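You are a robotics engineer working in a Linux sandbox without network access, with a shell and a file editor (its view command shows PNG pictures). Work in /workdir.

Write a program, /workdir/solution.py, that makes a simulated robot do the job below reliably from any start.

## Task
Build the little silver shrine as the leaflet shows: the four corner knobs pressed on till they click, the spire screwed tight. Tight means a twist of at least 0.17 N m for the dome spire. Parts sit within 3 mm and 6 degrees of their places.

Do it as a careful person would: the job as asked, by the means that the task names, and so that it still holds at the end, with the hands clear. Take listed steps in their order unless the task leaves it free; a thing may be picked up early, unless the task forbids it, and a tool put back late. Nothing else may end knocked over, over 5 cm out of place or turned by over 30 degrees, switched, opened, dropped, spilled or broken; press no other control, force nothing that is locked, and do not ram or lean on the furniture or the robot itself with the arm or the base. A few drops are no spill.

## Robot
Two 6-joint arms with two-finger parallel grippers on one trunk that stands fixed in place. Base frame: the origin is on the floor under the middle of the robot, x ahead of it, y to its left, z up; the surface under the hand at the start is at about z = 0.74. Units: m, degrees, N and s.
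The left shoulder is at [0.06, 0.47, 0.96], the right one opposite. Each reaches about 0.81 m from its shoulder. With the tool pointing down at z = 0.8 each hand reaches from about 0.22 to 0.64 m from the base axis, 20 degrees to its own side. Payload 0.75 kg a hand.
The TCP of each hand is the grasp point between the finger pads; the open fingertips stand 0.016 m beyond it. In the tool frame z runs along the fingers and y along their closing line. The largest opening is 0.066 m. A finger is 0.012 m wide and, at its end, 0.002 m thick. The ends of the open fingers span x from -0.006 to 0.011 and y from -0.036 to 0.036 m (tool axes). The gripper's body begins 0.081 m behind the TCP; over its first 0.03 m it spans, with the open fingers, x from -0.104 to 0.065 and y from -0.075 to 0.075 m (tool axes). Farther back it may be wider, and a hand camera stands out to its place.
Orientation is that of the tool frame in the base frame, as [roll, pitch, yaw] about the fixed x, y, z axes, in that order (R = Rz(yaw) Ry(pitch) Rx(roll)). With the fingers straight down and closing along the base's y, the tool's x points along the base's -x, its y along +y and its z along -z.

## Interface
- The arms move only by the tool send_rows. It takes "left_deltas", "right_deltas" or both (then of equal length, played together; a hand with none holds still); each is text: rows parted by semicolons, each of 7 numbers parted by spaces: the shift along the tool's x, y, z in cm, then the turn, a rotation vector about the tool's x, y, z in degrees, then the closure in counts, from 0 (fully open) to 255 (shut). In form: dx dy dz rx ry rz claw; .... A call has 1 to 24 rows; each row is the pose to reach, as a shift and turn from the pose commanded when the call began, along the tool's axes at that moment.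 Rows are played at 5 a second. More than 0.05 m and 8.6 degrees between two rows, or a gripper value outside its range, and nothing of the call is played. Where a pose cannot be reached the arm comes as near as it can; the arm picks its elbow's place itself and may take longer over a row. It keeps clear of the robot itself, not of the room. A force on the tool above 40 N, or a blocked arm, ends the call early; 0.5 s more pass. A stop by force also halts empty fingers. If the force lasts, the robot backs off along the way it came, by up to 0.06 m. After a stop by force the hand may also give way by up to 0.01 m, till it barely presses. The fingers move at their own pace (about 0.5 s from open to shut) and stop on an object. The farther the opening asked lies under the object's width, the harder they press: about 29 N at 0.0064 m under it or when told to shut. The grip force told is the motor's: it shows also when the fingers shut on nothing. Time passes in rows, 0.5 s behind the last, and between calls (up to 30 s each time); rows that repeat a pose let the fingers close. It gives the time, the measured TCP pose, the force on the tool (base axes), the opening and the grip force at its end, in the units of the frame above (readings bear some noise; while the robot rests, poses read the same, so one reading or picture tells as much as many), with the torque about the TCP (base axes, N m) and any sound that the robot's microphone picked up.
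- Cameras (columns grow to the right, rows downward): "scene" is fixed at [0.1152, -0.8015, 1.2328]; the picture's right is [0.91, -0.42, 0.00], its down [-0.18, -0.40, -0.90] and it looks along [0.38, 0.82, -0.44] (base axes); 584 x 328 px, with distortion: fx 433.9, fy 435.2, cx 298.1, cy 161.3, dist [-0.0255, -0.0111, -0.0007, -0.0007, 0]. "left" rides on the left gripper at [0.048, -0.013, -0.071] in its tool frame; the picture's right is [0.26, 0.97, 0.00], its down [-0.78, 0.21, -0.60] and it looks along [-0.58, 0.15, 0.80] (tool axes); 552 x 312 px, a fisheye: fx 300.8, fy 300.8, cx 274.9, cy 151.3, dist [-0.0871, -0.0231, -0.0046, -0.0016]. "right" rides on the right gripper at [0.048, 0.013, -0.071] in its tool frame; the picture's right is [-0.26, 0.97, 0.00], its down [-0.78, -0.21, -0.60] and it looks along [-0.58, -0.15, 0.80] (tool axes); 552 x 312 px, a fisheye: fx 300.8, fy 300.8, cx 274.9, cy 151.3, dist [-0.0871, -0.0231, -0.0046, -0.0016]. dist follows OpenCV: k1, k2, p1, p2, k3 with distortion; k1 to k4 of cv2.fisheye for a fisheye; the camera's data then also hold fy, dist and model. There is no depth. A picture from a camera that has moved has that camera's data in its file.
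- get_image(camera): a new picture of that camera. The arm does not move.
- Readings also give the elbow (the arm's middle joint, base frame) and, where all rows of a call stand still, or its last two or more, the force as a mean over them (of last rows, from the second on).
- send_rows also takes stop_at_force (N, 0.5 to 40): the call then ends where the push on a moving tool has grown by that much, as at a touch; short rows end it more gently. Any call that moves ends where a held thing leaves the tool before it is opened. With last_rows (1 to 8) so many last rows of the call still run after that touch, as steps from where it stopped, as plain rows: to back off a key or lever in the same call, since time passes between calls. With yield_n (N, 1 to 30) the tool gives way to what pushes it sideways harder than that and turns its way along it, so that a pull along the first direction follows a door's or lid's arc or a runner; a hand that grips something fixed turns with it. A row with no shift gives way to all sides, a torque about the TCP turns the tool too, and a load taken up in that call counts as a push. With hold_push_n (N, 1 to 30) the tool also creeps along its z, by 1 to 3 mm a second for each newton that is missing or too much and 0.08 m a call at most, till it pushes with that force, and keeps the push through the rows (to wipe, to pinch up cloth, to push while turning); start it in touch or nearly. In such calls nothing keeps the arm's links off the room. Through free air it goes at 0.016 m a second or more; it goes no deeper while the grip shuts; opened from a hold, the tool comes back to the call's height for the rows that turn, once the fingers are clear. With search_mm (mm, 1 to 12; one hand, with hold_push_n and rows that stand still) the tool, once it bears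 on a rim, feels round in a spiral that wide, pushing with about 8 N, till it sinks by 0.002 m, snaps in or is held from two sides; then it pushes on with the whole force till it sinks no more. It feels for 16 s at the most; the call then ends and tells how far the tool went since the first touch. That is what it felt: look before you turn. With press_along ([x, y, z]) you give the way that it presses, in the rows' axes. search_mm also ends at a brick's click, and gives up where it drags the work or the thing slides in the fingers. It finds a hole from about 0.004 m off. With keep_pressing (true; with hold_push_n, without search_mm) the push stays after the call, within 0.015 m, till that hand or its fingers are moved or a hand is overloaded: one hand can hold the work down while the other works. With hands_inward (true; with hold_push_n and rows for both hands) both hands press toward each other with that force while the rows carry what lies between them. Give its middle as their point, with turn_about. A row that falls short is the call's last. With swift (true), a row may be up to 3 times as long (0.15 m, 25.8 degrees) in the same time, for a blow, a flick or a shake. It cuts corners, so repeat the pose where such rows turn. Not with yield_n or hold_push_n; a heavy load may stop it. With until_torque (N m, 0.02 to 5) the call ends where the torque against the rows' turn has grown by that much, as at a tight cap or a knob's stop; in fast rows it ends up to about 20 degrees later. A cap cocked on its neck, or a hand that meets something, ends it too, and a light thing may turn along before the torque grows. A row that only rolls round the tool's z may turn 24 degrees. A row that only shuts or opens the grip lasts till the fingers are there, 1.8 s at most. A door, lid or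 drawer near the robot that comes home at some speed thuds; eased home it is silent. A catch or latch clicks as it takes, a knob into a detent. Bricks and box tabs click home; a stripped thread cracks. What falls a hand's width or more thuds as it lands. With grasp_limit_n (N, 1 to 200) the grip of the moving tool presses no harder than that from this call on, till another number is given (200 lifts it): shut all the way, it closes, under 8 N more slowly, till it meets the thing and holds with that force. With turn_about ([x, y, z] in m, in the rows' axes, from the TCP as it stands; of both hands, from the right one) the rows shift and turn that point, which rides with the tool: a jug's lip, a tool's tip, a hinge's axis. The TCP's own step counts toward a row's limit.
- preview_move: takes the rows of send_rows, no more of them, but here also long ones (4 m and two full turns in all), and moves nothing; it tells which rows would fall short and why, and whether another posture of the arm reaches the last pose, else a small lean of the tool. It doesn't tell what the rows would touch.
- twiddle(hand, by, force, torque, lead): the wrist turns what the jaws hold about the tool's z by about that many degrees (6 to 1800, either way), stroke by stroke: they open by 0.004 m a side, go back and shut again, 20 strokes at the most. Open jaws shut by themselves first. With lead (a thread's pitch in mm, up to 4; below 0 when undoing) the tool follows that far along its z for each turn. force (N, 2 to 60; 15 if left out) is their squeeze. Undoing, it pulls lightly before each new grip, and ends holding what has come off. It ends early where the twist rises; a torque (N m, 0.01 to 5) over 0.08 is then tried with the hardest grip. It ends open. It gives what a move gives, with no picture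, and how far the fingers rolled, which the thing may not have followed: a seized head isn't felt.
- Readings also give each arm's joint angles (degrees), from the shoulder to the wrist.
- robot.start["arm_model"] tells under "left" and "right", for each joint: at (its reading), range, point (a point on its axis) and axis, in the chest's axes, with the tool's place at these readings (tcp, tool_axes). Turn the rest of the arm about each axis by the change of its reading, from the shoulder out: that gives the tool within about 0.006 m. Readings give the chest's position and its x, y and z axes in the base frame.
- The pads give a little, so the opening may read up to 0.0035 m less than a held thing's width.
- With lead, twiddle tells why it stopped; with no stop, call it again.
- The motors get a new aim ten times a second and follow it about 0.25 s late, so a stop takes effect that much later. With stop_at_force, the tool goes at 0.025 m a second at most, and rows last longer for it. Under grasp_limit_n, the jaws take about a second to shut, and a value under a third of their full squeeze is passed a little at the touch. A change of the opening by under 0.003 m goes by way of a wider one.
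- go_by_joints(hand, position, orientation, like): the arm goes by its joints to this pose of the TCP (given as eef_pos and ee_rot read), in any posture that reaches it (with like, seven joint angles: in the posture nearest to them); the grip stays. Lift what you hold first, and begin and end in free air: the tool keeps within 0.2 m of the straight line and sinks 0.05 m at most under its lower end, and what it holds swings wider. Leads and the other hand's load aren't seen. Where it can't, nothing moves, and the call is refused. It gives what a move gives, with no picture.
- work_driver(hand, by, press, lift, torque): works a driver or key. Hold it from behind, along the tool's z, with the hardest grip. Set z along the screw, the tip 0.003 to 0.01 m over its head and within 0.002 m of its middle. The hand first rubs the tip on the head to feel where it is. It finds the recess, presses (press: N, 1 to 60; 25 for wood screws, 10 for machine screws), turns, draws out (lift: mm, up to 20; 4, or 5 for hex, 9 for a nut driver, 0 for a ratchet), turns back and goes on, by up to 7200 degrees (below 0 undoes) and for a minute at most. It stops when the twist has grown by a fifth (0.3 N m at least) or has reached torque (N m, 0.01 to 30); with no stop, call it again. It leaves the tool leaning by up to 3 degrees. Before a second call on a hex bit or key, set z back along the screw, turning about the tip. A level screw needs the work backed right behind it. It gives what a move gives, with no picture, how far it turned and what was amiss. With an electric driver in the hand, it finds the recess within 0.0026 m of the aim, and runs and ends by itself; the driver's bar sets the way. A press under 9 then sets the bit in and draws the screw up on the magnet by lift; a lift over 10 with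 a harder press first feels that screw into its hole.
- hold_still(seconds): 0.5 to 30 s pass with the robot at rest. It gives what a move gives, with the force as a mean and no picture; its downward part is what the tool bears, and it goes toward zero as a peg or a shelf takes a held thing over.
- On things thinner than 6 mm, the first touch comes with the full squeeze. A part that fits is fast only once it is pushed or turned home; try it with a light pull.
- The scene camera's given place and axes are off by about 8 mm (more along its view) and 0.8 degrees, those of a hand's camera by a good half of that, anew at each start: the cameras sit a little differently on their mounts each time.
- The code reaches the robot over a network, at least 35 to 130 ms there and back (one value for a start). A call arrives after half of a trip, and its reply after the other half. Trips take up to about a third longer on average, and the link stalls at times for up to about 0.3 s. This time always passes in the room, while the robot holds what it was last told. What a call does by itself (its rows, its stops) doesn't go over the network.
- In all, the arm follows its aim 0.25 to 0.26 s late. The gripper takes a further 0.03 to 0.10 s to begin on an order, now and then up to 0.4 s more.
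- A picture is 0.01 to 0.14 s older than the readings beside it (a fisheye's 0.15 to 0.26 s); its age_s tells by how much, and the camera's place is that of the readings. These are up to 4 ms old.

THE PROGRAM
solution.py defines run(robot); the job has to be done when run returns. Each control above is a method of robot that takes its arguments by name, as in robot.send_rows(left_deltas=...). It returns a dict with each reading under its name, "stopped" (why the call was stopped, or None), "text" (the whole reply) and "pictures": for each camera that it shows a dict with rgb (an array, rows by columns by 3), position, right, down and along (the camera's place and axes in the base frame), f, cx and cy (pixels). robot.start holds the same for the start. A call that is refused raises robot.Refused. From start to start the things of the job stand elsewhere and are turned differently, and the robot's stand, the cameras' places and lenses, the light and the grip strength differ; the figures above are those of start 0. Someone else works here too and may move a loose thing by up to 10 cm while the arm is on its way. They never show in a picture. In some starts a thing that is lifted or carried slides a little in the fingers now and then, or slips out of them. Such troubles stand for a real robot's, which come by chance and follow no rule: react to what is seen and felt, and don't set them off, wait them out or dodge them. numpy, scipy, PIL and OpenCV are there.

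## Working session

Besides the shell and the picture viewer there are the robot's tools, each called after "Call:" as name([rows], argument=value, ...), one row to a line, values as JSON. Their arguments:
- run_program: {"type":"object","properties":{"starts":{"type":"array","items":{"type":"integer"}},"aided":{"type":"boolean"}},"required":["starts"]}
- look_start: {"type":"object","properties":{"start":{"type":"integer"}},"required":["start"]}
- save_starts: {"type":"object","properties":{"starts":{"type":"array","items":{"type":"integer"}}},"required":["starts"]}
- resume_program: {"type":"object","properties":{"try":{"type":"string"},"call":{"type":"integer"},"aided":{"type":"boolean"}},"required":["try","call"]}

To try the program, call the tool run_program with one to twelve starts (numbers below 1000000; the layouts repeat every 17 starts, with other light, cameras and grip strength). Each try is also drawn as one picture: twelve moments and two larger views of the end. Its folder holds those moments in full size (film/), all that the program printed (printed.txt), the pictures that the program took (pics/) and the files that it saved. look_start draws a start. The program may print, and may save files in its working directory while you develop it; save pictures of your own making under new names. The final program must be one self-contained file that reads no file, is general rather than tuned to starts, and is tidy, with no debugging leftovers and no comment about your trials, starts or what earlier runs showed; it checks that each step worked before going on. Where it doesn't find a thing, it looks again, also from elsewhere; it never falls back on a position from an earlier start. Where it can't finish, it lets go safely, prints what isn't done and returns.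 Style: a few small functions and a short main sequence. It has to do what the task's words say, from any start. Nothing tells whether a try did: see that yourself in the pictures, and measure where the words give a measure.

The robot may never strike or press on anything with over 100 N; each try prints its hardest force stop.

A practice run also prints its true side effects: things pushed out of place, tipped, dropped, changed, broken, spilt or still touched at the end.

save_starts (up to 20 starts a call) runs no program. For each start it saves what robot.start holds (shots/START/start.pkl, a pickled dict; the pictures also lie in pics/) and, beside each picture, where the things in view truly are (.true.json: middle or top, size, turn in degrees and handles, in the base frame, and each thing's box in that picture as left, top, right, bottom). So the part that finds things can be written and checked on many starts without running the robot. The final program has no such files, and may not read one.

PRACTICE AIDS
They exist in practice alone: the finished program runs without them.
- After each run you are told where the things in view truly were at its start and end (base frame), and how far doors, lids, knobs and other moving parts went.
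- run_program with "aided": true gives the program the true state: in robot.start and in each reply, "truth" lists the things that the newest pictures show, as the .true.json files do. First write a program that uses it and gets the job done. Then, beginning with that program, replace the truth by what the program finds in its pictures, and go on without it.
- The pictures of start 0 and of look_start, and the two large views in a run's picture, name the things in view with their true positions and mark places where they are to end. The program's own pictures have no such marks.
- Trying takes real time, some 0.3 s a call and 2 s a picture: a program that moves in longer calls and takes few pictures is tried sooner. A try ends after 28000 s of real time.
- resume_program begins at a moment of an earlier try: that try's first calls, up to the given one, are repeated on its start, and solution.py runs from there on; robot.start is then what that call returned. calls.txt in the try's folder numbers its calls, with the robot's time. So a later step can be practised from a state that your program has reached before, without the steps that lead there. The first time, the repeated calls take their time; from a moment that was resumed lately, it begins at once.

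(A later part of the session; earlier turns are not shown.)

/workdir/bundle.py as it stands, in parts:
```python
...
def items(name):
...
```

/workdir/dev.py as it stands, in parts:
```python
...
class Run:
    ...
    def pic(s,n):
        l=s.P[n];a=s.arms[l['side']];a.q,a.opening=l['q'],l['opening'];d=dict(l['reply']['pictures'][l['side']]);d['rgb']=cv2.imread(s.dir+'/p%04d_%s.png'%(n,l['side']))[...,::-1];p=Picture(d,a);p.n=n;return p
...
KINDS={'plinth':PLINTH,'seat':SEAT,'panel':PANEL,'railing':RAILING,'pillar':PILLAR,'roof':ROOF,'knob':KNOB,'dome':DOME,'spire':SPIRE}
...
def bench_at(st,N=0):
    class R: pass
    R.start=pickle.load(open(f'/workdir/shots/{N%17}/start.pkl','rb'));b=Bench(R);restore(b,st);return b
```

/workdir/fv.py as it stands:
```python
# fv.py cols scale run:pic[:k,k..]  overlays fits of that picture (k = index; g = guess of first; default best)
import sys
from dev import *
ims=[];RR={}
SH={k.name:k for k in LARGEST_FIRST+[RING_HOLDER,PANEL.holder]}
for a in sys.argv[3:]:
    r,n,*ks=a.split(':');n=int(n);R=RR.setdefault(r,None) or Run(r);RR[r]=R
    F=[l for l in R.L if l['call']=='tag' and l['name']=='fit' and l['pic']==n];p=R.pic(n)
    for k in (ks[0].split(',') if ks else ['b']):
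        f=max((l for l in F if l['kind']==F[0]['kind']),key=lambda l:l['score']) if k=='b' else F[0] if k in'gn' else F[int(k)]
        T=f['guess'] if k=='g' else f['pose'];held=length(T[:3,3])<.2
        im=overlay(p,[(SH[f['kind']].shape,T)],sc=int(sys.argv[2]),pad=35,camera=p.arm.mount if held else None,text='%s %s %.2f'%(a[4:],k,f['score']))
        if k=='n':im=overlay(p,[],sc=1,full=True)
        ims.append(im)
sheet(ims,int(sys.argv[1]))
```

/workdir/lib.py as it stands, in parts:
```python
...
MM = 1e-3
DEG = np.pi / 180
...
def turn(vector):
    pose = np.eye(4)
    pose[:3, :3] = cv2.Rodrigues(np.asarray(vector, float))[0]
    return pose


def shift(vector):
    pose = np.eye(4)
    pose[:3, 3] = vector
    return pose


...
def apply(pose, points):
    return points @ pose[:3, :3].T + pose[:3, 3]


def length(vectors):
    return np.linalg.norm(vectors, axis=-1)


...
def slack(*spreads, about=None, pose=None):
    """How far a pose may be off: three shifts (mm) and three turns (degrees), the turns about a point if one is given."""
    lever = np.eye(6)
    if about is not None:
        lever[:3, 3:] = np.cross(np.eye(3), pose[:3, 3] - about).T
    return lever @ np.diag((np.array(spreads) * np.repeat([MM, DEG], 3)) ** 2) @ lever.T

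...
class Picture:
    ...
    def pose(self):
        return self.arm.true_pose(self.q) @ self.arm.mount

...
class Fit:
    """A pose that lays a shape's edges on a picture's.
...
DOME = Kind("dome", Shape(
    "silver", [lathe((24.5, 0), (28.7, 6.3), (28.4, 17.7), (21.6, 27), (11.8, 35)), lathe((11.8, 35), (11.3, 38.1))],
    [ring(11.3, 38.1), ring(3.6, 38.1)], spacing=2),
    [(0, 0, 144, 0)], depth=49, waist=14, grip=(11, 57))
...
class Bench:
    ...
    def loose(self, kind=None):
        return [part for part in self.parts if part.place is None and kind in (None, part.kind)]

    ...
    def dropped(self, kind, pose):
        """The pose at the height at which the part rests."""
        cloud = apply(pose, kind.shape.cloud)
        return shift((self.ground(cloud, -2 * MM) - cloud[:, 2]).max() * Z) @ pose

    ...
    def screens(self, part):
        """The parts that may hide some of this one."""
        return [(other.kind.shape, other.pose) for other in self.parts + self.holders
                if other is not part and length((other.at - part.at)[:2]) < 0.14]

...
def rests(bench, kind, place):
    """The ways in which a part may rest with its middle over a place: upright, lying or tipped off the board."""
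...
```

View /workdir/v/a.png

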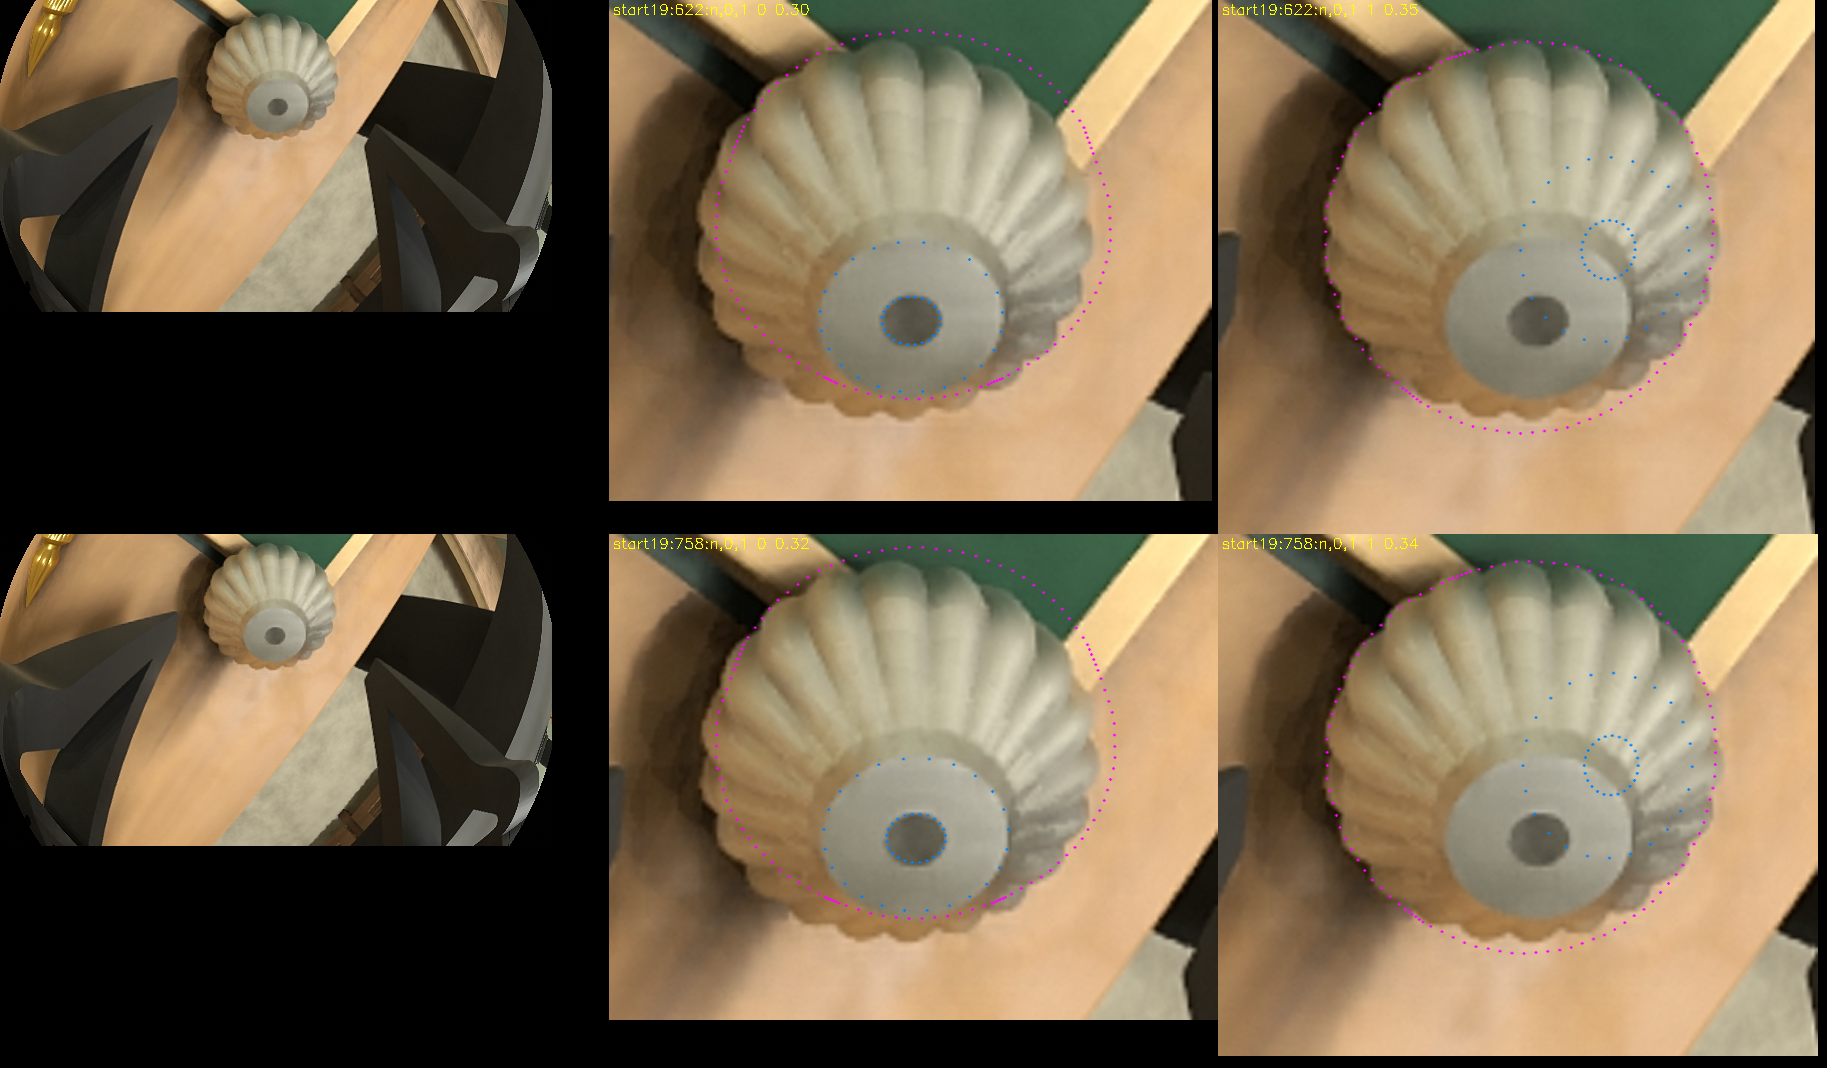

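```bash
cd /workdir && export OMP_NUM_THREADS=1; cat dev.py | head -70; cat > c1.py <<'E'
from dev import *
R=Run('020_start19')
l=[l for l in R.L if l.get('n')==622 and l['call']=='get_image'][0]
print([t for t in l['reply']['truth'] if 'dome' in t['name']])
st=[l for l in R.L if l['call']=='tag' and 'state' in l and l['n']<=622][-1]['state'];b=bench_at(st);part=b.loose(DOME)[0]
for n in (622,690,758):
  p=R.pic(n);res=[]
  for tilt in (0,15,25,35,45):
    for yaw in range(0,360,30) if tilt else [0]:
        g=b.dropped(DOME,shift(part.middle)@turn(yaw*DEG*Z)@turn(tilt*DEG*Y)@shift(-DOME.waist*Z))
        g2=shift(part.middle)@turn(yaw*DEG*Z)@turn(tilt*DEG*Y)@shift(-DOME.waist*Z)
        for nm,gg in (('drop',g),('same',g2)):
            f=Fit(p,DOME.shape,gg,slack(6,6,2,8,8,3),20,screens=b.screens(part),shaded=True)
            res.append((f.score,nm,tilt,yaw,apply(f.pose,DOME.waist*Z).round(4),f.pose[:3,2].round(2),gg[2,3]))
  for r in sorted(res,key=lambda r:-r[0])[:6]:print(n,r)
print(part.pose,part.middle)
E
python3 c1.py
```

```text
from lib import *
import pickle,json,glob,time
np.set_printoptions(precision=2,suppress=True,linewidth=200)
def fake(side,start=0):
    class R: pass
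    R.start=pickle.load(open(f'/workdir/shots/{start%17}/start.pkl','rb'));return Arm(R,side)
def overlay(pic,items,sc=3,pad=15,camera=None,full=False,text='',**kw):
    cam=pic.pose if camera is None else camera
    T=[Trace(pic,cam,s,p,**kw) for s,p in items];A=np.vstack([t.pixels for t in T]+[np.zeros((0,2))])
    if full or not len(A):x0,y0,x1,y1=0,0,552,312
    else:x0,y0=np.maximum(A.min(0)-pad,0).astype(int);x1,y1=(A.max(0)+pad).astype(int)
    im=cv2.resize(pic.rgb[y0:y1,x0:x1,::-1].astype(np.uint8),None,fx=sc,fy=sc,interpolation=cv2.INTER_CUBIC)
    for t in T:
        for u,o in zip(t.pixels,t.outline):cv2.circle(im,tuple(((u-[x0,y0]+.5)*sc*4-2).astype(int)),3,(255,0,255) if o else (255,128,0),-1,cv2.LINE_AA,2)
    if text:cv2.putText(im,text,(3,14),0,.5,(0,255,255),1)
    return im
def sheet(ims,cols,f='/workdir/v/a.png'):
    h=max(i.shape[0] for i in ims);w=max(i.shape[1] for i in ims);rows=(len(ims)+cols-1)//cols
    M=np.zeros((rows*h,cols*w,3),np.uint8)
    for k,i in enumerate(ims): M[k//cols*h:k//cols*h+i.shape[0],k%cols*w:k%cols*w+i.shape[1]]=i
    cv2.imwrite(f,M)
def truth(start):
    th={}
    for c in ['scene','left','right']:
        for t in json.load(open(f'/workdir/shots/{start%17}/pics/000_{c}.true.json'))['things']: th[(t['name'],tuple(t['centre']))]=t
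    return [th[k] for k in sorted(th)]
def oldpic(arm,p):
    arm.q=arm.backward(np.block([[p['tcp'][1],p['tcp'][0][:,None]],[0,0,0,1]]));arm.opening=p['w'];return Picture(p,arm)
def vec(T):return np.r_[T[:3,3]/MM,turn_of(T)/DEG]
class Run:
    def __init__(s,name):
        s.dir=glob.glob(f'/workdir/runs/{name}')[0];s.L=pickle.load(open(s.dir+'/log.pkl','rb'));s.start=s.L[0]['reply'];s.arms={h:Arm(s,h) for h in('right','left')}
        s.P={l['n']:l for l in s.L if l['call']=='get_image' and 'side' in l};s.final()
    def final(s):
        for l in s.P.values():a=s.arms[l['side']];a.offsets,a.base_error,a.mount=l['offsets'],l['base'],l['mount']
    def pic(s,n):
        l=s.P[n];a=s.arms[l['side']];a.q,a.opening=l['q'],l['opening'];d=dict(l['reply']['pictures'][l['side']]);d['rgb']=cv2.imread(s.dir+'/p%04d_%s.png'%(n,l['side']))[...,::-1];p=Picture(d,a);p.n=n;return p
    def tagged(s):
        out=[];t=None
        for l in s.L:
            if l['call']=='tag':t=l;out.append((l,[]))
            elif l['call']=='get_image' and out:out[-1][1].append(l['n'])
        return out
KINDS={'plinth':PLINTH,'seat':SEAT,'panel':PANEL,'railing':RAILING,'pillar':PILLAR,'roof':ROOF,'knob':KNOB,'dome':DOME,'spire':SPIRE}
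def true_bench(N,upto=None):
    class R: pass
    R.start=pickle.load(open(f'/workdir/shots/{N%17}/start.pkl','rb'));b=Bench(R)
    for t in truth(N):
        k=KINDS[t['name'].split()[-1]];P=shift(t['centre'])@turn(t['yaw']*DEG*Z)@turn(t['tilt']*DEG*Y)@shift(-t['size'][2]/2*Z)
        if k is PLINTH:P=P@shift([0,.009,0])
        b.parts.append(Part(k,P,np.eye(4) if k is PLINTH else None))
    c=np.mean([p.at[:2] for p in b.loose(PILLAR)],0)+[.055,.17];b.board=np.array([c-[.16,.32],c+[.16,.32]]);b.easel=np.array([0,max(c[0]+.185,max(p.at[0] for p in b.parts)+.03)])
    b.holders=[Part(p.kind.holder,p.pose) for p in b.parts if p.kind.holder]
    for k in LEAFLET[:LEAFLET.index(upto)] if upto else ():
        for p,pl in zip(b.loose(k),k.places):p.place=pl;p.pose=b.plinth.pose@pl
    return b
def why(b,arm,tool,opening,points,rise,level=0):
    g,h=b.gaps(tool,opening,points,level)
    return 'tilt %.0f room %.0f %.0f %.0f gap %.1f(easel %.0f robot %.0f) h %.1f cost %.1f'%(np.arccos(-tool[2,2].clip(-1,1))/DEG,arm.room(tool)/DEG,arm.room(raised(tool,rise))/DEG,arm.room(backed(tool,.025))/DEG,g.min()/MM,g[-2*(len(FINGER_CORNERS)*2+len(HAND_CORNERS)):-(len(FINGER_CORNERS)*2+len(HAND_CORNERS))].min()/MM,g[-(len(FINGER_CORNERS)*2+len(HAND_CORNERS)):].min()/MM,h/MM,pose_cost(b,arm,tool,opening,points,rise,level))

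_h=open('/workdir/hook.py').read();exec(_h[_h.index('def restore'):_h.index('_run = run')])
def bench_at(st,N=0):
    class R: pass
    R.start=pickle.load(open(f'/workdir/shots/{N%17}/start.pkl','rb'));b=Bench(R);restore(b,st);return b
[{'name': 'fluted dome', 'centre': [0.328, 0.182, 0.767], 'size': [0.055, 0.055, 0.038], 'yaw': 1.0, 'tilt': 25, 'foot_top_z': [0.738, 0.796]}, {'name': 'dome spire', 'centre': [0.439, 0.221, 0.75], 'size': [0.025, 0.025, 0.05], 'yaw': 144.0, 'tilt': 99, 'foot_top_z': [0.733, 0.768]}]
622 (np.float64(0.40105969745766124), 'same', 25, 60, array([0.33, 0.18, 0.76]), array([0.09, 0.39, 0.92]), np.float64(0.7525930265388064))
622 (np.float64(0.3947926514248978), 'same', 25, 120, array([0.33, 0.18, 0.77]), array([-0.22,  0.37,  0.9 ]), np.float64(0.7525930265388064))
622 (np.float64(0.3696277543600252), 'same', 25, 0, array([0.33, 0.18, 0.76]), array([ 0.39, -0.02,  0.92]), np.float64(0.7525930265388064))
622 (np.float64(0.3680514431110747), 'same', 35, 0, array([0.33, 0.18, 0.76]), array([0.5 , 0.01, 0.87]), np.float64(0.7538132069372737))
622 (np.float64(0.3672383708423201), 'drop', 25, 60, array([0.33, 0.18, 0.76]), array([0.2 , 0.33, 0.92]), np.float64(0.753339925273096))
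622 (np.float64(0.3653100939677816), 'same', 45, 150, array([0.33, 0.18, 0.76]), array([-0.65,  0.29,  0.7 ]), np.float64(0.7553818406207079))
690 (np.float64(0.5496863324753314), 'drop', 25, 60, array([0.33, 0.18, 0.77]), array([0.  , 0.43, 0.9 ]), np.float64(0.753339925273096))
690 (np.float64(0.3705724951899757), 'same', 0, 0, array([0.33, 0.18, 0.77]), array([-0.12, -0.04,  0.99]), np.float64(0.7512813355573196))
690 (np.float64(0.36628055788651603), 'drop', 15, 60, array([0.33, 0.18, 0.76]), array([0.06, 0.23, 0.97]), np.float64(0.7512393334117974))
690 (np.float64(0.364300381608452), 'drop', 15, 270, array([0.33, 0.18, 0.77]), array([-0.08, -0.28,  0.96]), np.float64(0.7582330333025059))
690 (np.float64(0.3624289310003893), 'same', 25, 0, array([0.33, 0.18, 0.76]), array([0.39, 0.01, 0.92]), np.float64(0.7525930265388064))
690 (np.float64(0.35767380164269147), 'same', 15, 60, array([0.33, 0.18, 0.76]), array([0.06, 0.23, 0.97]), np.float64(0.7517583739892726))
758 (np.float64(0.6324871270772936), 'same', 25, 90, array([0.33, 0.18, 0.77]), array([0.  , 0.43, 0.9 ]), np.float64(0.7525930265388064))
758 (np.float64(0.43347095383607315), 'same', 25, 60, array([0.33, 0.18, 0.76]), array([0.08, 0.37, 0.93]), np.float64(0.7525930265388064))
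758 (np.float64(0.37635889950553625), 'drop', 35, 30, array([0.33, 0.18, 0.77]), array([0.49, 0.32, 0.81]), np.float64(0.7604815080716399))
758 (np.float64(0.37124846528826033), 'same', 45, 150, array([0.33, 0.18, 0.76]), array([-0.66,  0.29,  0.69]), np.float64(0.7553818406207079))
758 (np.float64(0.37056962992078657), 'same', 25, 30, array([0.33, 0.18, 0.76]), array([0.27, 0.22, 0.94]), np.float64(0.7525930265388064))
758 (np.float64(0.36899851418409524), 'drop', 15, 0, array([0.33, 0.18, 0.77]), array([ 0.2 , -0.04,  0.98]), np.float64(0.7569876679816944))
[[ 1.    0.    0.    0.33]
 [ 0.    0.82  0.57  0.17]
 [ 0.   -0.57  0.82  0.75]
 [ 0.    0.    0.    1.  ]] [0.33 0.18 0.77]
```

```bash
cd /workdir && export OMP_NUM_THREADS=1; sed -n 60,158p src/c_vision.py; python3 fv.py 3 3 020_start19:622:2,3 020_start19:690:2,3 020_start19:758:2,3
```

```text
        return np.concatenate([np.sin(angle) * unit(plane), np.cos(angle)], -1)

    def finger_pixels(self, sections):
        covered = np.zeros(self.rgb.shape[:2], np.uint8)
        for side in (-1, 1):
            for pair in zip(sections, sections[1:]):
                corners = apply(inverse(self.arm.mount), finger_corners(self.opening, side, pair))
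                hull = cv2.convexHull((corners[:, :2] / corners[:, 2:].clip(0.004)).astype(np.float32))[:, 0]
                loop = np.vstack([np.linspace(a, b, 12) for a, b in zip(hull, np.roll(hull, -1, 0))])
                cv2.fillPoly(covered, [self.project(np.c_[loop, np.ones(len(loop))]).round().astype(np.int32)], 1)
        return covered

    def beside_fingers(self):
        """One where the picture shows the room, zero on the fingers and around the lens's circle."""
        free = 1 - cv2.dilate(self.finger_pixels(FINGER), np.ones((7, 7), np.uint8))
        free &= cv2.circle(np.zeros_like(free), self.centre.round().astype(int).tolist(), 268, 1, -1)
        return cv2.copyMakeBorder(free[3:-3, 3:-3], 3, 3, 3, 3, cv2.BORDER_CONSTANT)

    def materials(self):
        """How much each pixel looks like each material, with the grey fingers as white balance."""
        smooth = cv2.GaussianBlur(self.rgb.astype(np.float32), (0, 0), 0.7)
        logs = np.log(smooth + 6)
        warm, yellow, bright = logs[..., 0] - logs[..., 1], logs[..., 1] - logs[..., 2], smooth.max(2)
        fingers = (self.finger_pixels(FINGER[:2]) > 0) & (bright < 80) & (warm > -0.1)
        if fingers.sum() > 500:
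            warm, yellow = warm - np.median(warm[fingers]), yellow - np.median(yellow[fingers])
        gold = ramp(yellow, 0.36, 0.62) * ramp(warm, -0.16, -0.04)
        tint = warm + 0.5 * yellow
        grey = np.maximum(ramp(tint, -0.19, -0.11) * ramp(tint, 0.24, 0.14), ramp(smooth.min(2), 205, 230))
        return {"gold": np.maximum(gold, ramp(warm, 0.42, 0.6)), "silver": grey * ramp(bright, 35, 60),
                "wood": ramp(tint, 0.05, 0.2) * (1 - gold), "felt": ramp(warm, -0.2, -0.3), "dark": ramp(bright, 95, 60)}


class Trace:
    """The edges that a shape at a pose should show in a picture; where it is shaded, its own colour counts less."""

    def __init__(self, picture, camera, shape, pose, screens=(), masked=True, shaded=False):
        self.picture, self.shape, self.view, self.shaded = picture, shape, inverse(camera), shaded
        index, self.outline = shape.edges_seen(apply(inverse(pose), camera[:3, 3]))
        self.points = apply(pose, shape.points[index])
        self.pixels = self.project(self.points)
        along = self.project(self.points + 0.1 * MM * shape.along[index] @ pose[:3, :3].T) - self.pixels
        outward = self.project(self.points + 0.1 * MM * (shape.first + shape.second)[index] @ pose[:3, :3].T)
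        self.normals = unit(along[:, ::-1] * [1, -1])
        self.normals *= np.where(((outward - self.pixels) * self.normals).sum(1) < 0, -1, 1)[:, None]
        self.weight = np.minimum(length(along) * 10 * shape.spacing * shape.weight[index] / 3, 1)
        self.whole = self.weight.sum() + 1e-9
        if len(index):
            inside = ((self.pixels > 3) & (self.pixels < picture.size - 4)).all(1)
            self.weight *= inside * (sample(picture.free, self.pixels) if masked else 1)
        self.weight *= ~hidden(screens, camera[:3, 3], self.points)
        keep = self.weight > 0
        self.points, self.pixels, self.normals, self.outline, self.weight = (
            values[keep] for values in (self.points, self.pixels, self.normals, self.outline, self.weight))

    def project(self, points):
        return self.picture.project(apply(self.view, points))

    def matches(self, spread):
        """How far out along each normal the picture has the edge (pixels), and how clear it is."""
        steps = np.arange(-np.ceil(2.5 * spread) - 3, np.ceil(2.5 * spread) + 3.1, 0.5)
        line = self.pixels[:, None] + steps[:, None] * self.normals[:, None]
        across = self.normals[:, None, ::-1] * [1, -1]
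        colours = sum(sample(self.picture.rgb, line + side * across) for side in (-1, 0, 1)) / 3
        material = sample(self.picture.made_of[self.shape.colour], line) / 255
        slope = length(colours[:, 6:-4] - colours[:, 4:-6])
        inner, outer = material[:, :-10], material[:, 10:]
        own = 0.65 + 0.5 * inner if self.shaded else (0.15 + inner) * ((inner > outer + 0.2) | (self.shape.colour != "gold"))
        fitting = np.where(self.outline[:, None], own * (1.3 - outer) / 1.5, 0.5)
        clearness = (slope ** 2 / (slope ** 2 + 10 ** 2) * fitting)[:, 1:-1]
        peak = (slope[:, 1:-1] >= slope[:, :-2]) & (slope[:, 1:-1] > slope[:, 2:])
        score = peak * clearness * slope[:, 1:-1] ** 0.3 * np.exp(-0.5 * (steps[6:-6] / spread) ** 2)
        rows, best = np.arange(len(score)), score.argmax(1)
        before, top, after = (slope[rows, best + k] for k in range(3))
        offset = steps[6 + best] + 0.25 * (before - after) / np.minimum(before - 2 * top + after, -1e-6)
        return offset, np.minimum(2 * clearness[rows, best], 1) * (score[rows, best] > 0)

    def best_shift(self, reach):
        """The sideways step (pixels) at which the outline best parts the material from the rest."""
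        every = np.flatnonzero(self.outline)[::1 + self.outline.sum() // 120]
        if len(every) < 4:
            return np.zeros(2), 0
        steps = np.linspace(-reach, reach, 2 * min(int(reach / 1.5) + 1, 16) + 1)
        shifts = np.stack(np.meshgrid(steps, steps), -1).reshape(-1, 2)
        gap = max(2, steps[1] - steps[0])
        material = cv2.GaussianBlur(self.picture.made_of[self.shape.colour] / np.float32(255), (0, 0), gap / 2)
        places = self.pixels[every] + shifts[:, None]
        contrast = sample(material, places - gap * self.normals[every]) - sample(material, places + gap * self.normals[every])
        scores = (contrast * sample(self.picture.free, places)) @ self.weight[every] / self.weight[every].sum()
        best = np.argmax(scores - 0.05 * (length(shifts) / reach) ** 2)
        return shifts[best], scores[best]

    def jacobian(self, origin):
        """How the edges move along their normals as the shape is nudged."""
        motions = [step[:3] + np.cross(step[3:], self.points - origin) for step in np.eye(6)]
        return np.stack([((self.project(self.points + 1e-5 * motion) - self.pixels) * self.normals).sum(1) / 1e-5
                         for motion in motions], 1)
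```

View /workdir/v/a.png

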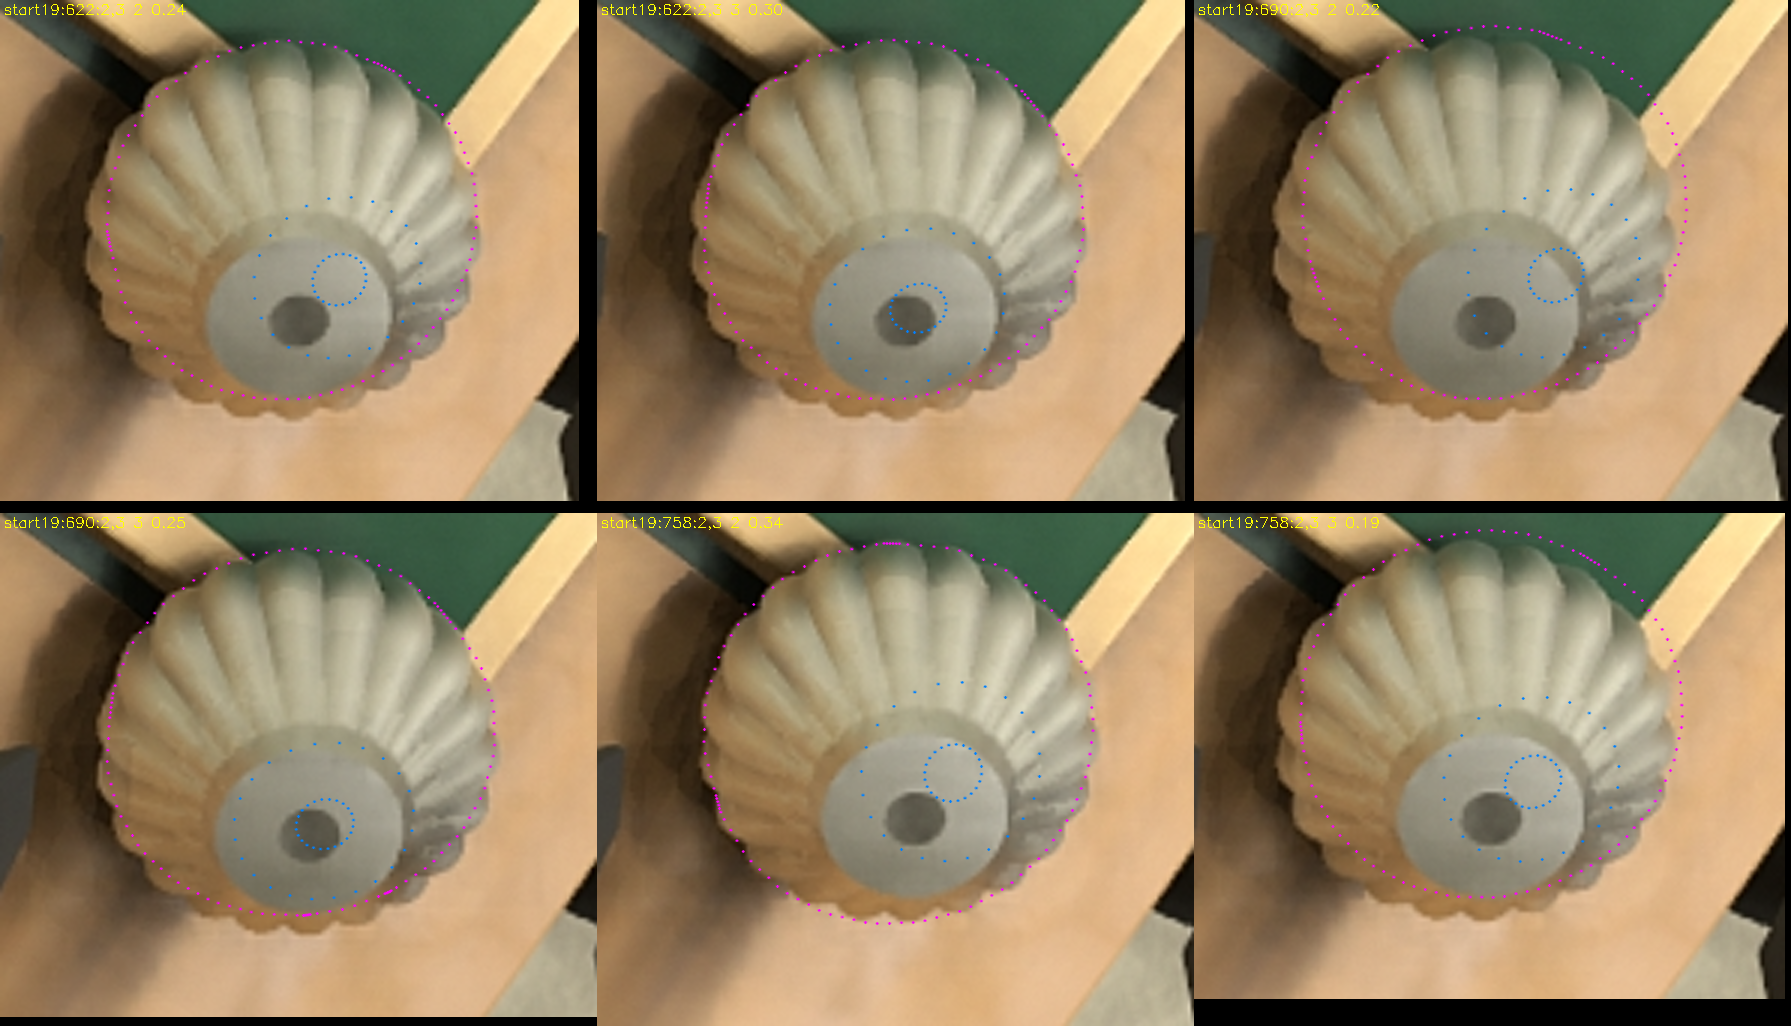

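```bash
cd /workdir && export OMP_NUM_THREADS=1; cat > c2.py <<'E'
from dev import *
import sys
# grid pass: true-position and false-position scores
def grid_best(b,part,p,step=3,n=2):
    kind=part.kind
    others = [] if kind.holder else list(rests(b, kind, part.middle))
    alike = [pose for pose in others if pose[:3, 2] @ part.pose[:3, 2] > 0.7 and (kind.round or abs(pose[:3, 0] @ part.pose[:3, 0]) > 0.995)]
    best=(0,None)
    for g0 in [part.pose]+alike:
        for dx in range(-n,n+1):
            for dy in range(-n,n+1):
                g=shift([dx*step*MM,dy*step*MM,0])@g0
                upright, lying = g[2, 2] > 0.998, g[2, 2] < 0.5
                turns = (1, 1, 3) if upright else (3, 3, 12) if lying else (8, 8, 3)
                f=Fit(p,kind.shape,g,slack(6,6,2,*turns),0,screens=b.screens(part),shaded=True)
                s=(f.score+.05*upright)*min(1,f.seen/.4)
                if s>best[0]:best=s,f.pose
    return best
R=Run('020_start19')
for n in (622,690,758):
    st=[l for l in R.L if l['call']=='tag' and 'state' in l and l['n']<=n][-1]['state'];b=bench_at(st);part=b.loose(DOME)[0];p=R.pic(n)
    for step,k in ((3,2),(4,1),(2,3)):
        t=time.process_time();s,T=grid_best(b,part,p,step,k);print(n,step,k,'%.2f'%s,apply(T,.019*Z)/MM,T[:3,2],'%.1fs'%(time.process_time()-t))
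S={}
for d in ['020_start17','020_start20','020_start26']:
    R=Run(d);last=0
    for l in R.L:
        if l['call']=='tag' and 'state' in l:st=l['state']
        if l['call']=='tag' and l['name']=='fit' and l['who']=='fit_from' and length(l['pose'][:3,3])>.2 and l['pic']!=last:
            last=l['pic'];k=KINDS[l['kind'].split()[-1]];p=R.pic(last);b=bench_at(st);part=min(b.loose(k),key=lambda q:length(q.at-l['guess'][:3,3]))
            r=[]
            for off in ([0,0,0],[.0,.025,0],[-.025,0,0]):
                part.pose=shift(off)@l['guess'];r.append(grid_best(b,part,p,3,2)[0])
            S.setdefault(k.name,[]).append(r)
for k,v in S.items():v=np.array(v);print(k,'true min',v[:,0].min().round(2),'false',np.sort(v[:,1:].ravel())[-4:])
E
time python3 c2.py
```

```text
622 3 2 0.59 [327.72 182.78 769.81] [0.   0.43 0.9 ] 4.6s
622 4 1 0.59 [327.74 182.76 769.87] [0.   0.43 0.9 ] 1.7s
622 2 3 0.60 [327.72 182.77 769.81] [0.   0.43 0.9 ] 9.0s
690 3 2 0.58 [328.13 183.17 769.51] [-0.    0.43  0.9 ] 4.6s
690 4 1 0.57 [328.13 183.17 769.5 ] [-0.    0.43  0.9 ] 1.7s
690 2 3 0.58 [328.14 183.2  769.57] [-0.    0.43  0.9 ] 6.8s
758 3 2 0.63 [327.81 183.02 769.4 ] [0.   0.43 0.9 ] 2.7s
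758 4 1 0.62 [327.81 183.02 769.42] [0.   0.43 0.9 ] 1.0s
758 2 3 0.64 [327.9  183.04 769.69] [0.   0.43 0.9 ] 5.3s
lotus seat true min 0.7 false [0.19 0.21 0.22 0.23]
arched panel true min 0.93 false [0.12 0.49 0.58 0.63]
side railing true min 0.75 false [0.61 0.69 0.73 0.78]
pillar true min 0.91 false [0.35 0.36 0.36 0.4 ]
roof true min 0.82 false [0.4  0.41 0.42 0.47]
corner knob true min 0.94 false [0.36 0.43 0.69 0.71]
dome true min 0.6 false [0.22 0.23 0.23 0.29]
spire true min 0.89 false [0.16 0.21 0.25 0.5 ]
real	3m46.636s
user	3m46.197s
sys	0m0.324s
```

```bash
cd /workdir && export OMP_NUM_THREADS=1; grep -n "corner knob" runs/020_start33/dev.txt | grep -E "==|!!" | cut -c1-200 | head -20; grep -n "STOCK" runs/020_start33/dev.txt | cut -c1-200
```

```text
349:[488] == corner knob right onto roof from [ 534. -244.  752.] to [ 457. -178.  882.] cost 6.0 skew 0 lean 0/0 t=705 cpu 3
377:[527] == corner knob right onto roof from [ 518. -356.  752.] to [ 389. -113.  881.] cost 6.0 skew 0 lean 0/0 t=758 cpu 2
405:[563] == corner knob right onto roof from [ 526. -322.  752.] to [ 407. -232.  881.] cost 5.6 skew 0 lean 0/0 t=810 cpu 2
433:[602] == corner knob right onto roof from [ 292. -405.  740.] to [ 339. -166.  881.] cost 9.4 skew 0 lean 0/0 t=861 cpu 1
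460:[747] !! in next_move Trouble('no corner knob was found within reach')
480:[875] !! in next_move Trouble('no corner knob was found within reach')
9:[75] STOCK t=124 cpu 57 16 board [ 304.  -522.   617.5  114. ] easel [  0.01 632.13] [-435.5    2. ]
442:[747] STOCK t=1074 cpu 27 15 board [ 304. -522.  619.  114.] easel [  0.04 642.96] [-437.    5.]
462:[875] STOCK t=1280 cpu 24 15 board [ 304.  -523.5  619.   114. ] easel [  0.03 633.57] [-434.     3.5]
```

```bash
cd /workdir && export OMP_NUM_THREADS=1; for r in runs/020_*; do echo $r; grep -E "straddled|shut " $r/dev.txt | awk '{print}' | sed 's/  */ /g; s/\[ /[/g' | grep straddled | awk '{gsub(/[\[\]]/,""); printf "%s:(%.1f %.1f %.1f) ", $1,$3,$4,$5} END{print ""}'; done | cut -c1-1300
```

```text
runs/020_start17
87:(0.3 0.5 -0.3) 153:(-0.5 -0.2 -1.0) 196:(1.3 0.9 2.3) 234:(0.6 -0.6 0.3) 272:(1.8 0.7 1.5) 312:(-0.4 -0.0 0.2) 352:(0.5 -0.1 0.9) 390:(0.6 0.6 0.4) 433:(0.7 0.1 0.7) 466:(-0.1 -0.4 -2.8) 507:(0.3 0.1 -0.4) 548:(1.2 0.1 1.2) 583:(1.4 -0.1 1.1) 621:(-0.0 -0.2 -0.7) 661:(0.2 -0.0 -0.9) 680:(-0.0 0.6 0.1) 701:(1.1 1.3 0.2) 750:(0.1 -0.3 0.9) 787:(0.7 -0.3 0.4) 806:(0.3 0.2 -0.1) 838:(-0.0 -0.7 0.0) 894:(0.2 0.0 -0.4) 
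runs/020_start19
99:(-0.8 -0.8 -0.0) 136:(0.1 0.2 -0.4) 175:(-1.8 -1.4 -5.8) 215:(-0.1 -0.2 -0.6) 275:(-1.0 -0.2 -1.8) 315:(0.4 0.5 0.7) 355:(1.3 -0.5 0.3) 396:(-0.2 1.9 1.2) 435:(0.9 0.4 -0.7) 476:(-1.9 -1.8 -1.3) 514:(0.6 -0.1 -1.1) 555:(1.2 -0.3 3.2) 596:(-0.1 1.5 -1.0) 
runs/020_start20
94:(-1.8 -0.5 -1.6) 131:(-1.6 -1.0 0.6) 174:(1.3 1.1 3.2) 223:(-0.3 -1.1 -1.1) 265:(-0.1 1.0 -1.1) 297:(0.3 -0.2 0.9) 340:(1.6 0.6 -0.4) 379:(-1.8 -1.1 0.6) 423:(-0.3 0.7 -1.9) 462:(0.2 0.2 -1.0) 494:(0.7 1.6 0.9) 530:(0.7 -0.2 0.7) 570:(1.4 1.0 0.3) 603:(-0.0 -0.3 -1.8) 637:(-0.5 0.1 -1.0) 675:(0.4 0.6 -0.1) 729:(-0.6 -0.1 0.0) 768:(-1.5 -1.6 -0.1) 776:(-0.6 -0.9 -0.4) 793:(0.8 1.2 0.1) 800:(-0.3 -0.0 -0.0) 828:(-1.5 -1.5 -0.1) 840:(-0.0 -0.7 -1.2) 890:(1.4 1.2 1.0) 901:(0.4 -0.3 -1.7) 921:(-0.2 0.9 -1.2) 
runs/020_start23
98:(0.5 0.4 -0.5) 120:(0.3 0.3 0.1) 155:(-1.9 -0.6 -0.0) 195:(-1.3 0.8 -0.6) 235:(-0.1 -0.5 -3.0) 271:(0.0 -0.2 0.4) 308:(1.1 0.5 0.9) 350:(0.1 -0.3 1.4) 386:(0.8 -0.3 1.1) 427:(1.1 1.4 -1.2) 461:(1.4 0.5 2.2) 497:(-0.4 -0.1 0.1) 532:(0.4 0.0 -0.2) 565:(-0.1 -0.7 -3.0) 603:(-0.0 -0.2 -0.3) 641:(0.8 0.2 0.4) 694:(0.1 0.5 -1.4) 733:(0.3 0.9 -2.0) 747:(1.0 -0.1 1.5) 786:(-0.9 0.0 -0.3) 815:(0.2 0.5 -1.8) 843:(0.1 -0.3 0.2) 859:(-0.3 0.4 -3.5) 866:(0.7 0.3 0.2) 898:(-0.8 -0.4 -0.8) 912:(-1.1 -0.8 -0.2) 932:(0.2 -0.4 0.1) 947:(-0.8 -0.7 -1.3) 
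runs/020_start24
93:(-0.1 -0.9 -0.8) 130:(-0.7 -0.0 0.2) 172:(2.1 0.7 2.4) 213:(0.4 -0.0 0.6) 268:(0.5 1.1 -1.2) 309:(1.3 0.1 -0.1) 347:(-0.4 -0.2 -0.7) 389:(0.9 0.2 0.9) 431:(1.1 0.1 1.0) 517:(-0.2 0.3 -0.8) 548:(0.3 0.2 0.3) 588:(-1.1 1.0 -1.5) 625:(-0.3 0.7 -1.2) 663:(0.2 0.4 0.2) 701:(1.7 1.3 2.3) 734:(-1.0 -0.4 -0.7) 766:(-0.0 0.2 -0.7) 803:(-1.1 0.1 -2.8) 854:(-0.8 -0.5 -1.1) 887:(0.2 -0.1 -0.5) 920:(-0.0 0.4 -0.3) 960:(1.2 0.5 1.9) 970:(0.1 0.1 0.3) 1004:(-0.4 0.1 -0.4) 1037:(-1.6 -0.1 -1.3) 1054:(0.0 0.3 -0.9) 1071:(0.5 -0.5 1.5) 1089:(-0.1 0.8 0.7) 
runs/020_start26
97:(0.2 0.1 -2.0) 138:(-0.3 0.2 -1.9) 178:(0.3 -0.3 0.9) 216:(1.0 -0.7 -0.2) 260:(0.7 -0.8 0.9) 290:(-0.1 0.3 0.7) 332:(-0.7 -0.6 -1.9) 380:(2.4 0.9 1.9) 423:(0.8 -0.5 0.5) 462:(-0.6 -0.2 -0.5) 502:(-0.1 0.1 0.0) 543:(0.8 -0.4 0.3) 582:(0.8 -0.4 1.5) 616:(0.2 0.6 -0.4) 653:(0.2 -0.9 -1.9) 703:(-0.5 -1.0 -1.6) 740:(-0.9 -1.0 -3.8) 754:(0.2 -0.9 0.2) 784:(0.2 -0.8 -1.2) 814:(2.1 -0.0 1.7) 824:(-1.0 -0.7 -2.7) 842:(-1.0 -0.6 -0.8) 852:(0.2 0.7 -0.7) 881:(-0.9 -1.0 -1.3) 894:(-1.0 0.1 -2.0) 909:(-0.3 -0.5 -2.2) 
runs/020_start29
93:(0.0 -1.2 -0.9) 135:(0.5 0.4 -1.0) 222:(1.1 0.8 0.7) 263:(0.5 0.6 0.8) 300:(-0.9 -0.7 -0.5) 336:(0.6 -0.1 0.9) 371:(-0.5 0.0 0.2) 411:(0.3 0.2 1.2) 453:(-0.2 1.0 -2.1) 485:(1.3 -0.1 1.5) 522:(0.3 -0.1 0.1) 562:(0.4 0.8 0.6) 599:(0.0 -0.3 -0.1) 636:(0.8 0.4 -0.3) 672:(-0.3 -0.5 0.2) 690:(0.2 -1.1 -0.6) 706:(-0.3 -0.5 -1.4) 725:(-1.3 -0.4 -1.0) 756:(-0.3 -0.5 1.1) 814:(0.9 -1.5 -3.1) 897:(1.0 -0.0 0.6) 939:(-0.2 -0.4 -0.9) 977:(0.2 -0.0 -0.8) 998:(0.1 -1.1 -0.5) 1013:(2.3 -0.8 0.8) 1022:(-1.1 -0.4 -2.0) 1054:(-0.2 -0.2 0.1) 1075:(1.0 -0.2 -1.5) 1106:(1.5 -0.8 -1.5) 1125:(-1.4 -0.7 -1.9) 1144:(1.4 -0.8 -1.1) 
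runs/020_start31
90:(1.0 0.0 -0.1) 129:(-0.5 -0.0 -2.0) 173:(1.2 -0.0 3.9) 215:(1.2 0.2 -1.4) 256:(1.2 0.2 1.3) 293:(0.4 0.1 0.4) 330:(0.1 -0.0 0.9) 367:(0.7 0.3 0.3) 405:(0.5 -2.3 0.0) 433:(0.1 0.1 0.1) 470:(0.7 0.5 0.3) 509:(1.8 -0.3 0.5) 545:(1.9 -0.3 0.7) 587:(0.4 0.1 1.1) 615:(-1.1 -0.3 -2.4) 643:(-0.0 -0.3 -0.2) 683:(1.2 -0.3 -1.2) 713:(-0.6 -0.1 0.5) 766:(1.0 -1.1 1.8) 798:(-1.1 -1.4 -1.7) 827:(4.5 -2.6 5.8) 852:(-0.7 -0.3 0.1) 886:(0.6 1.0 -2.8) 901:(0.4 0.2 -1.3) 932:(-0.0 0.2 -2.3) 953:(-1.0 -0.4 1.5) 993:(1.7 0.4 -0.6) 1000:(-0.6 -0.1 -2.5) 1017:(-0.5 0.1 -0.3) 
runs/020_start32
92:(0.9 -0.5 -0.1) 112:(1.0 1.9 1.0) 150:(0.2 0.2 0.3) 190:(0.9 0.3 -1.8) 232:(0.3 -0.3 1.2) 273:(0.7 -0.1 1.1) 311:(1.1 -0.5 0.7) 347:(1.0 0.3 0.3) 386:(1.0 0.8 0.2) 428:(0.4 0.0 -0.1) 470:(1.6 -0.1 -0.5) 513:(1.6 -0.2 0.5) 550:(0.5 0.7 0.8) 584:(0.1 0.7 -0.0) 620:(0.5 -0.1 -0.3) 666:(-0.6 1.2 -0.8) 697:(0.7 0.5 1.7) 738:(0.5 -0.7 0.2) 769:(0.1 -0.3 1.9) 778:(0.3 -1.0 -0.6) 808:(0.6 -0.6 0.6) 848:(0.5 -0.7 -0.9) 
runs/020_start33
96:(1.7 -0.5 0.7) 134:(0.0 -0.3 -0.4) 175:(-0.9 1.0 -0.8) 214:(-0.7 -0.3 0.0) 273:(2.5 0.9 0.8) 311:(0.6 0.4 1.2) 351:(-0.1 -0.1 0.3) 387:(0.8 0.1 0.5) 428:(0.0 0.4 -1.3) 463:(-0.7 -1.1 0.1) 500:(-1.0 -0.0 0.2) 539:(-0.7 -0.4 -0.6) 579:(0.0 0.1 -0.3) 618:(5.3 2.8 5.4) 
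```

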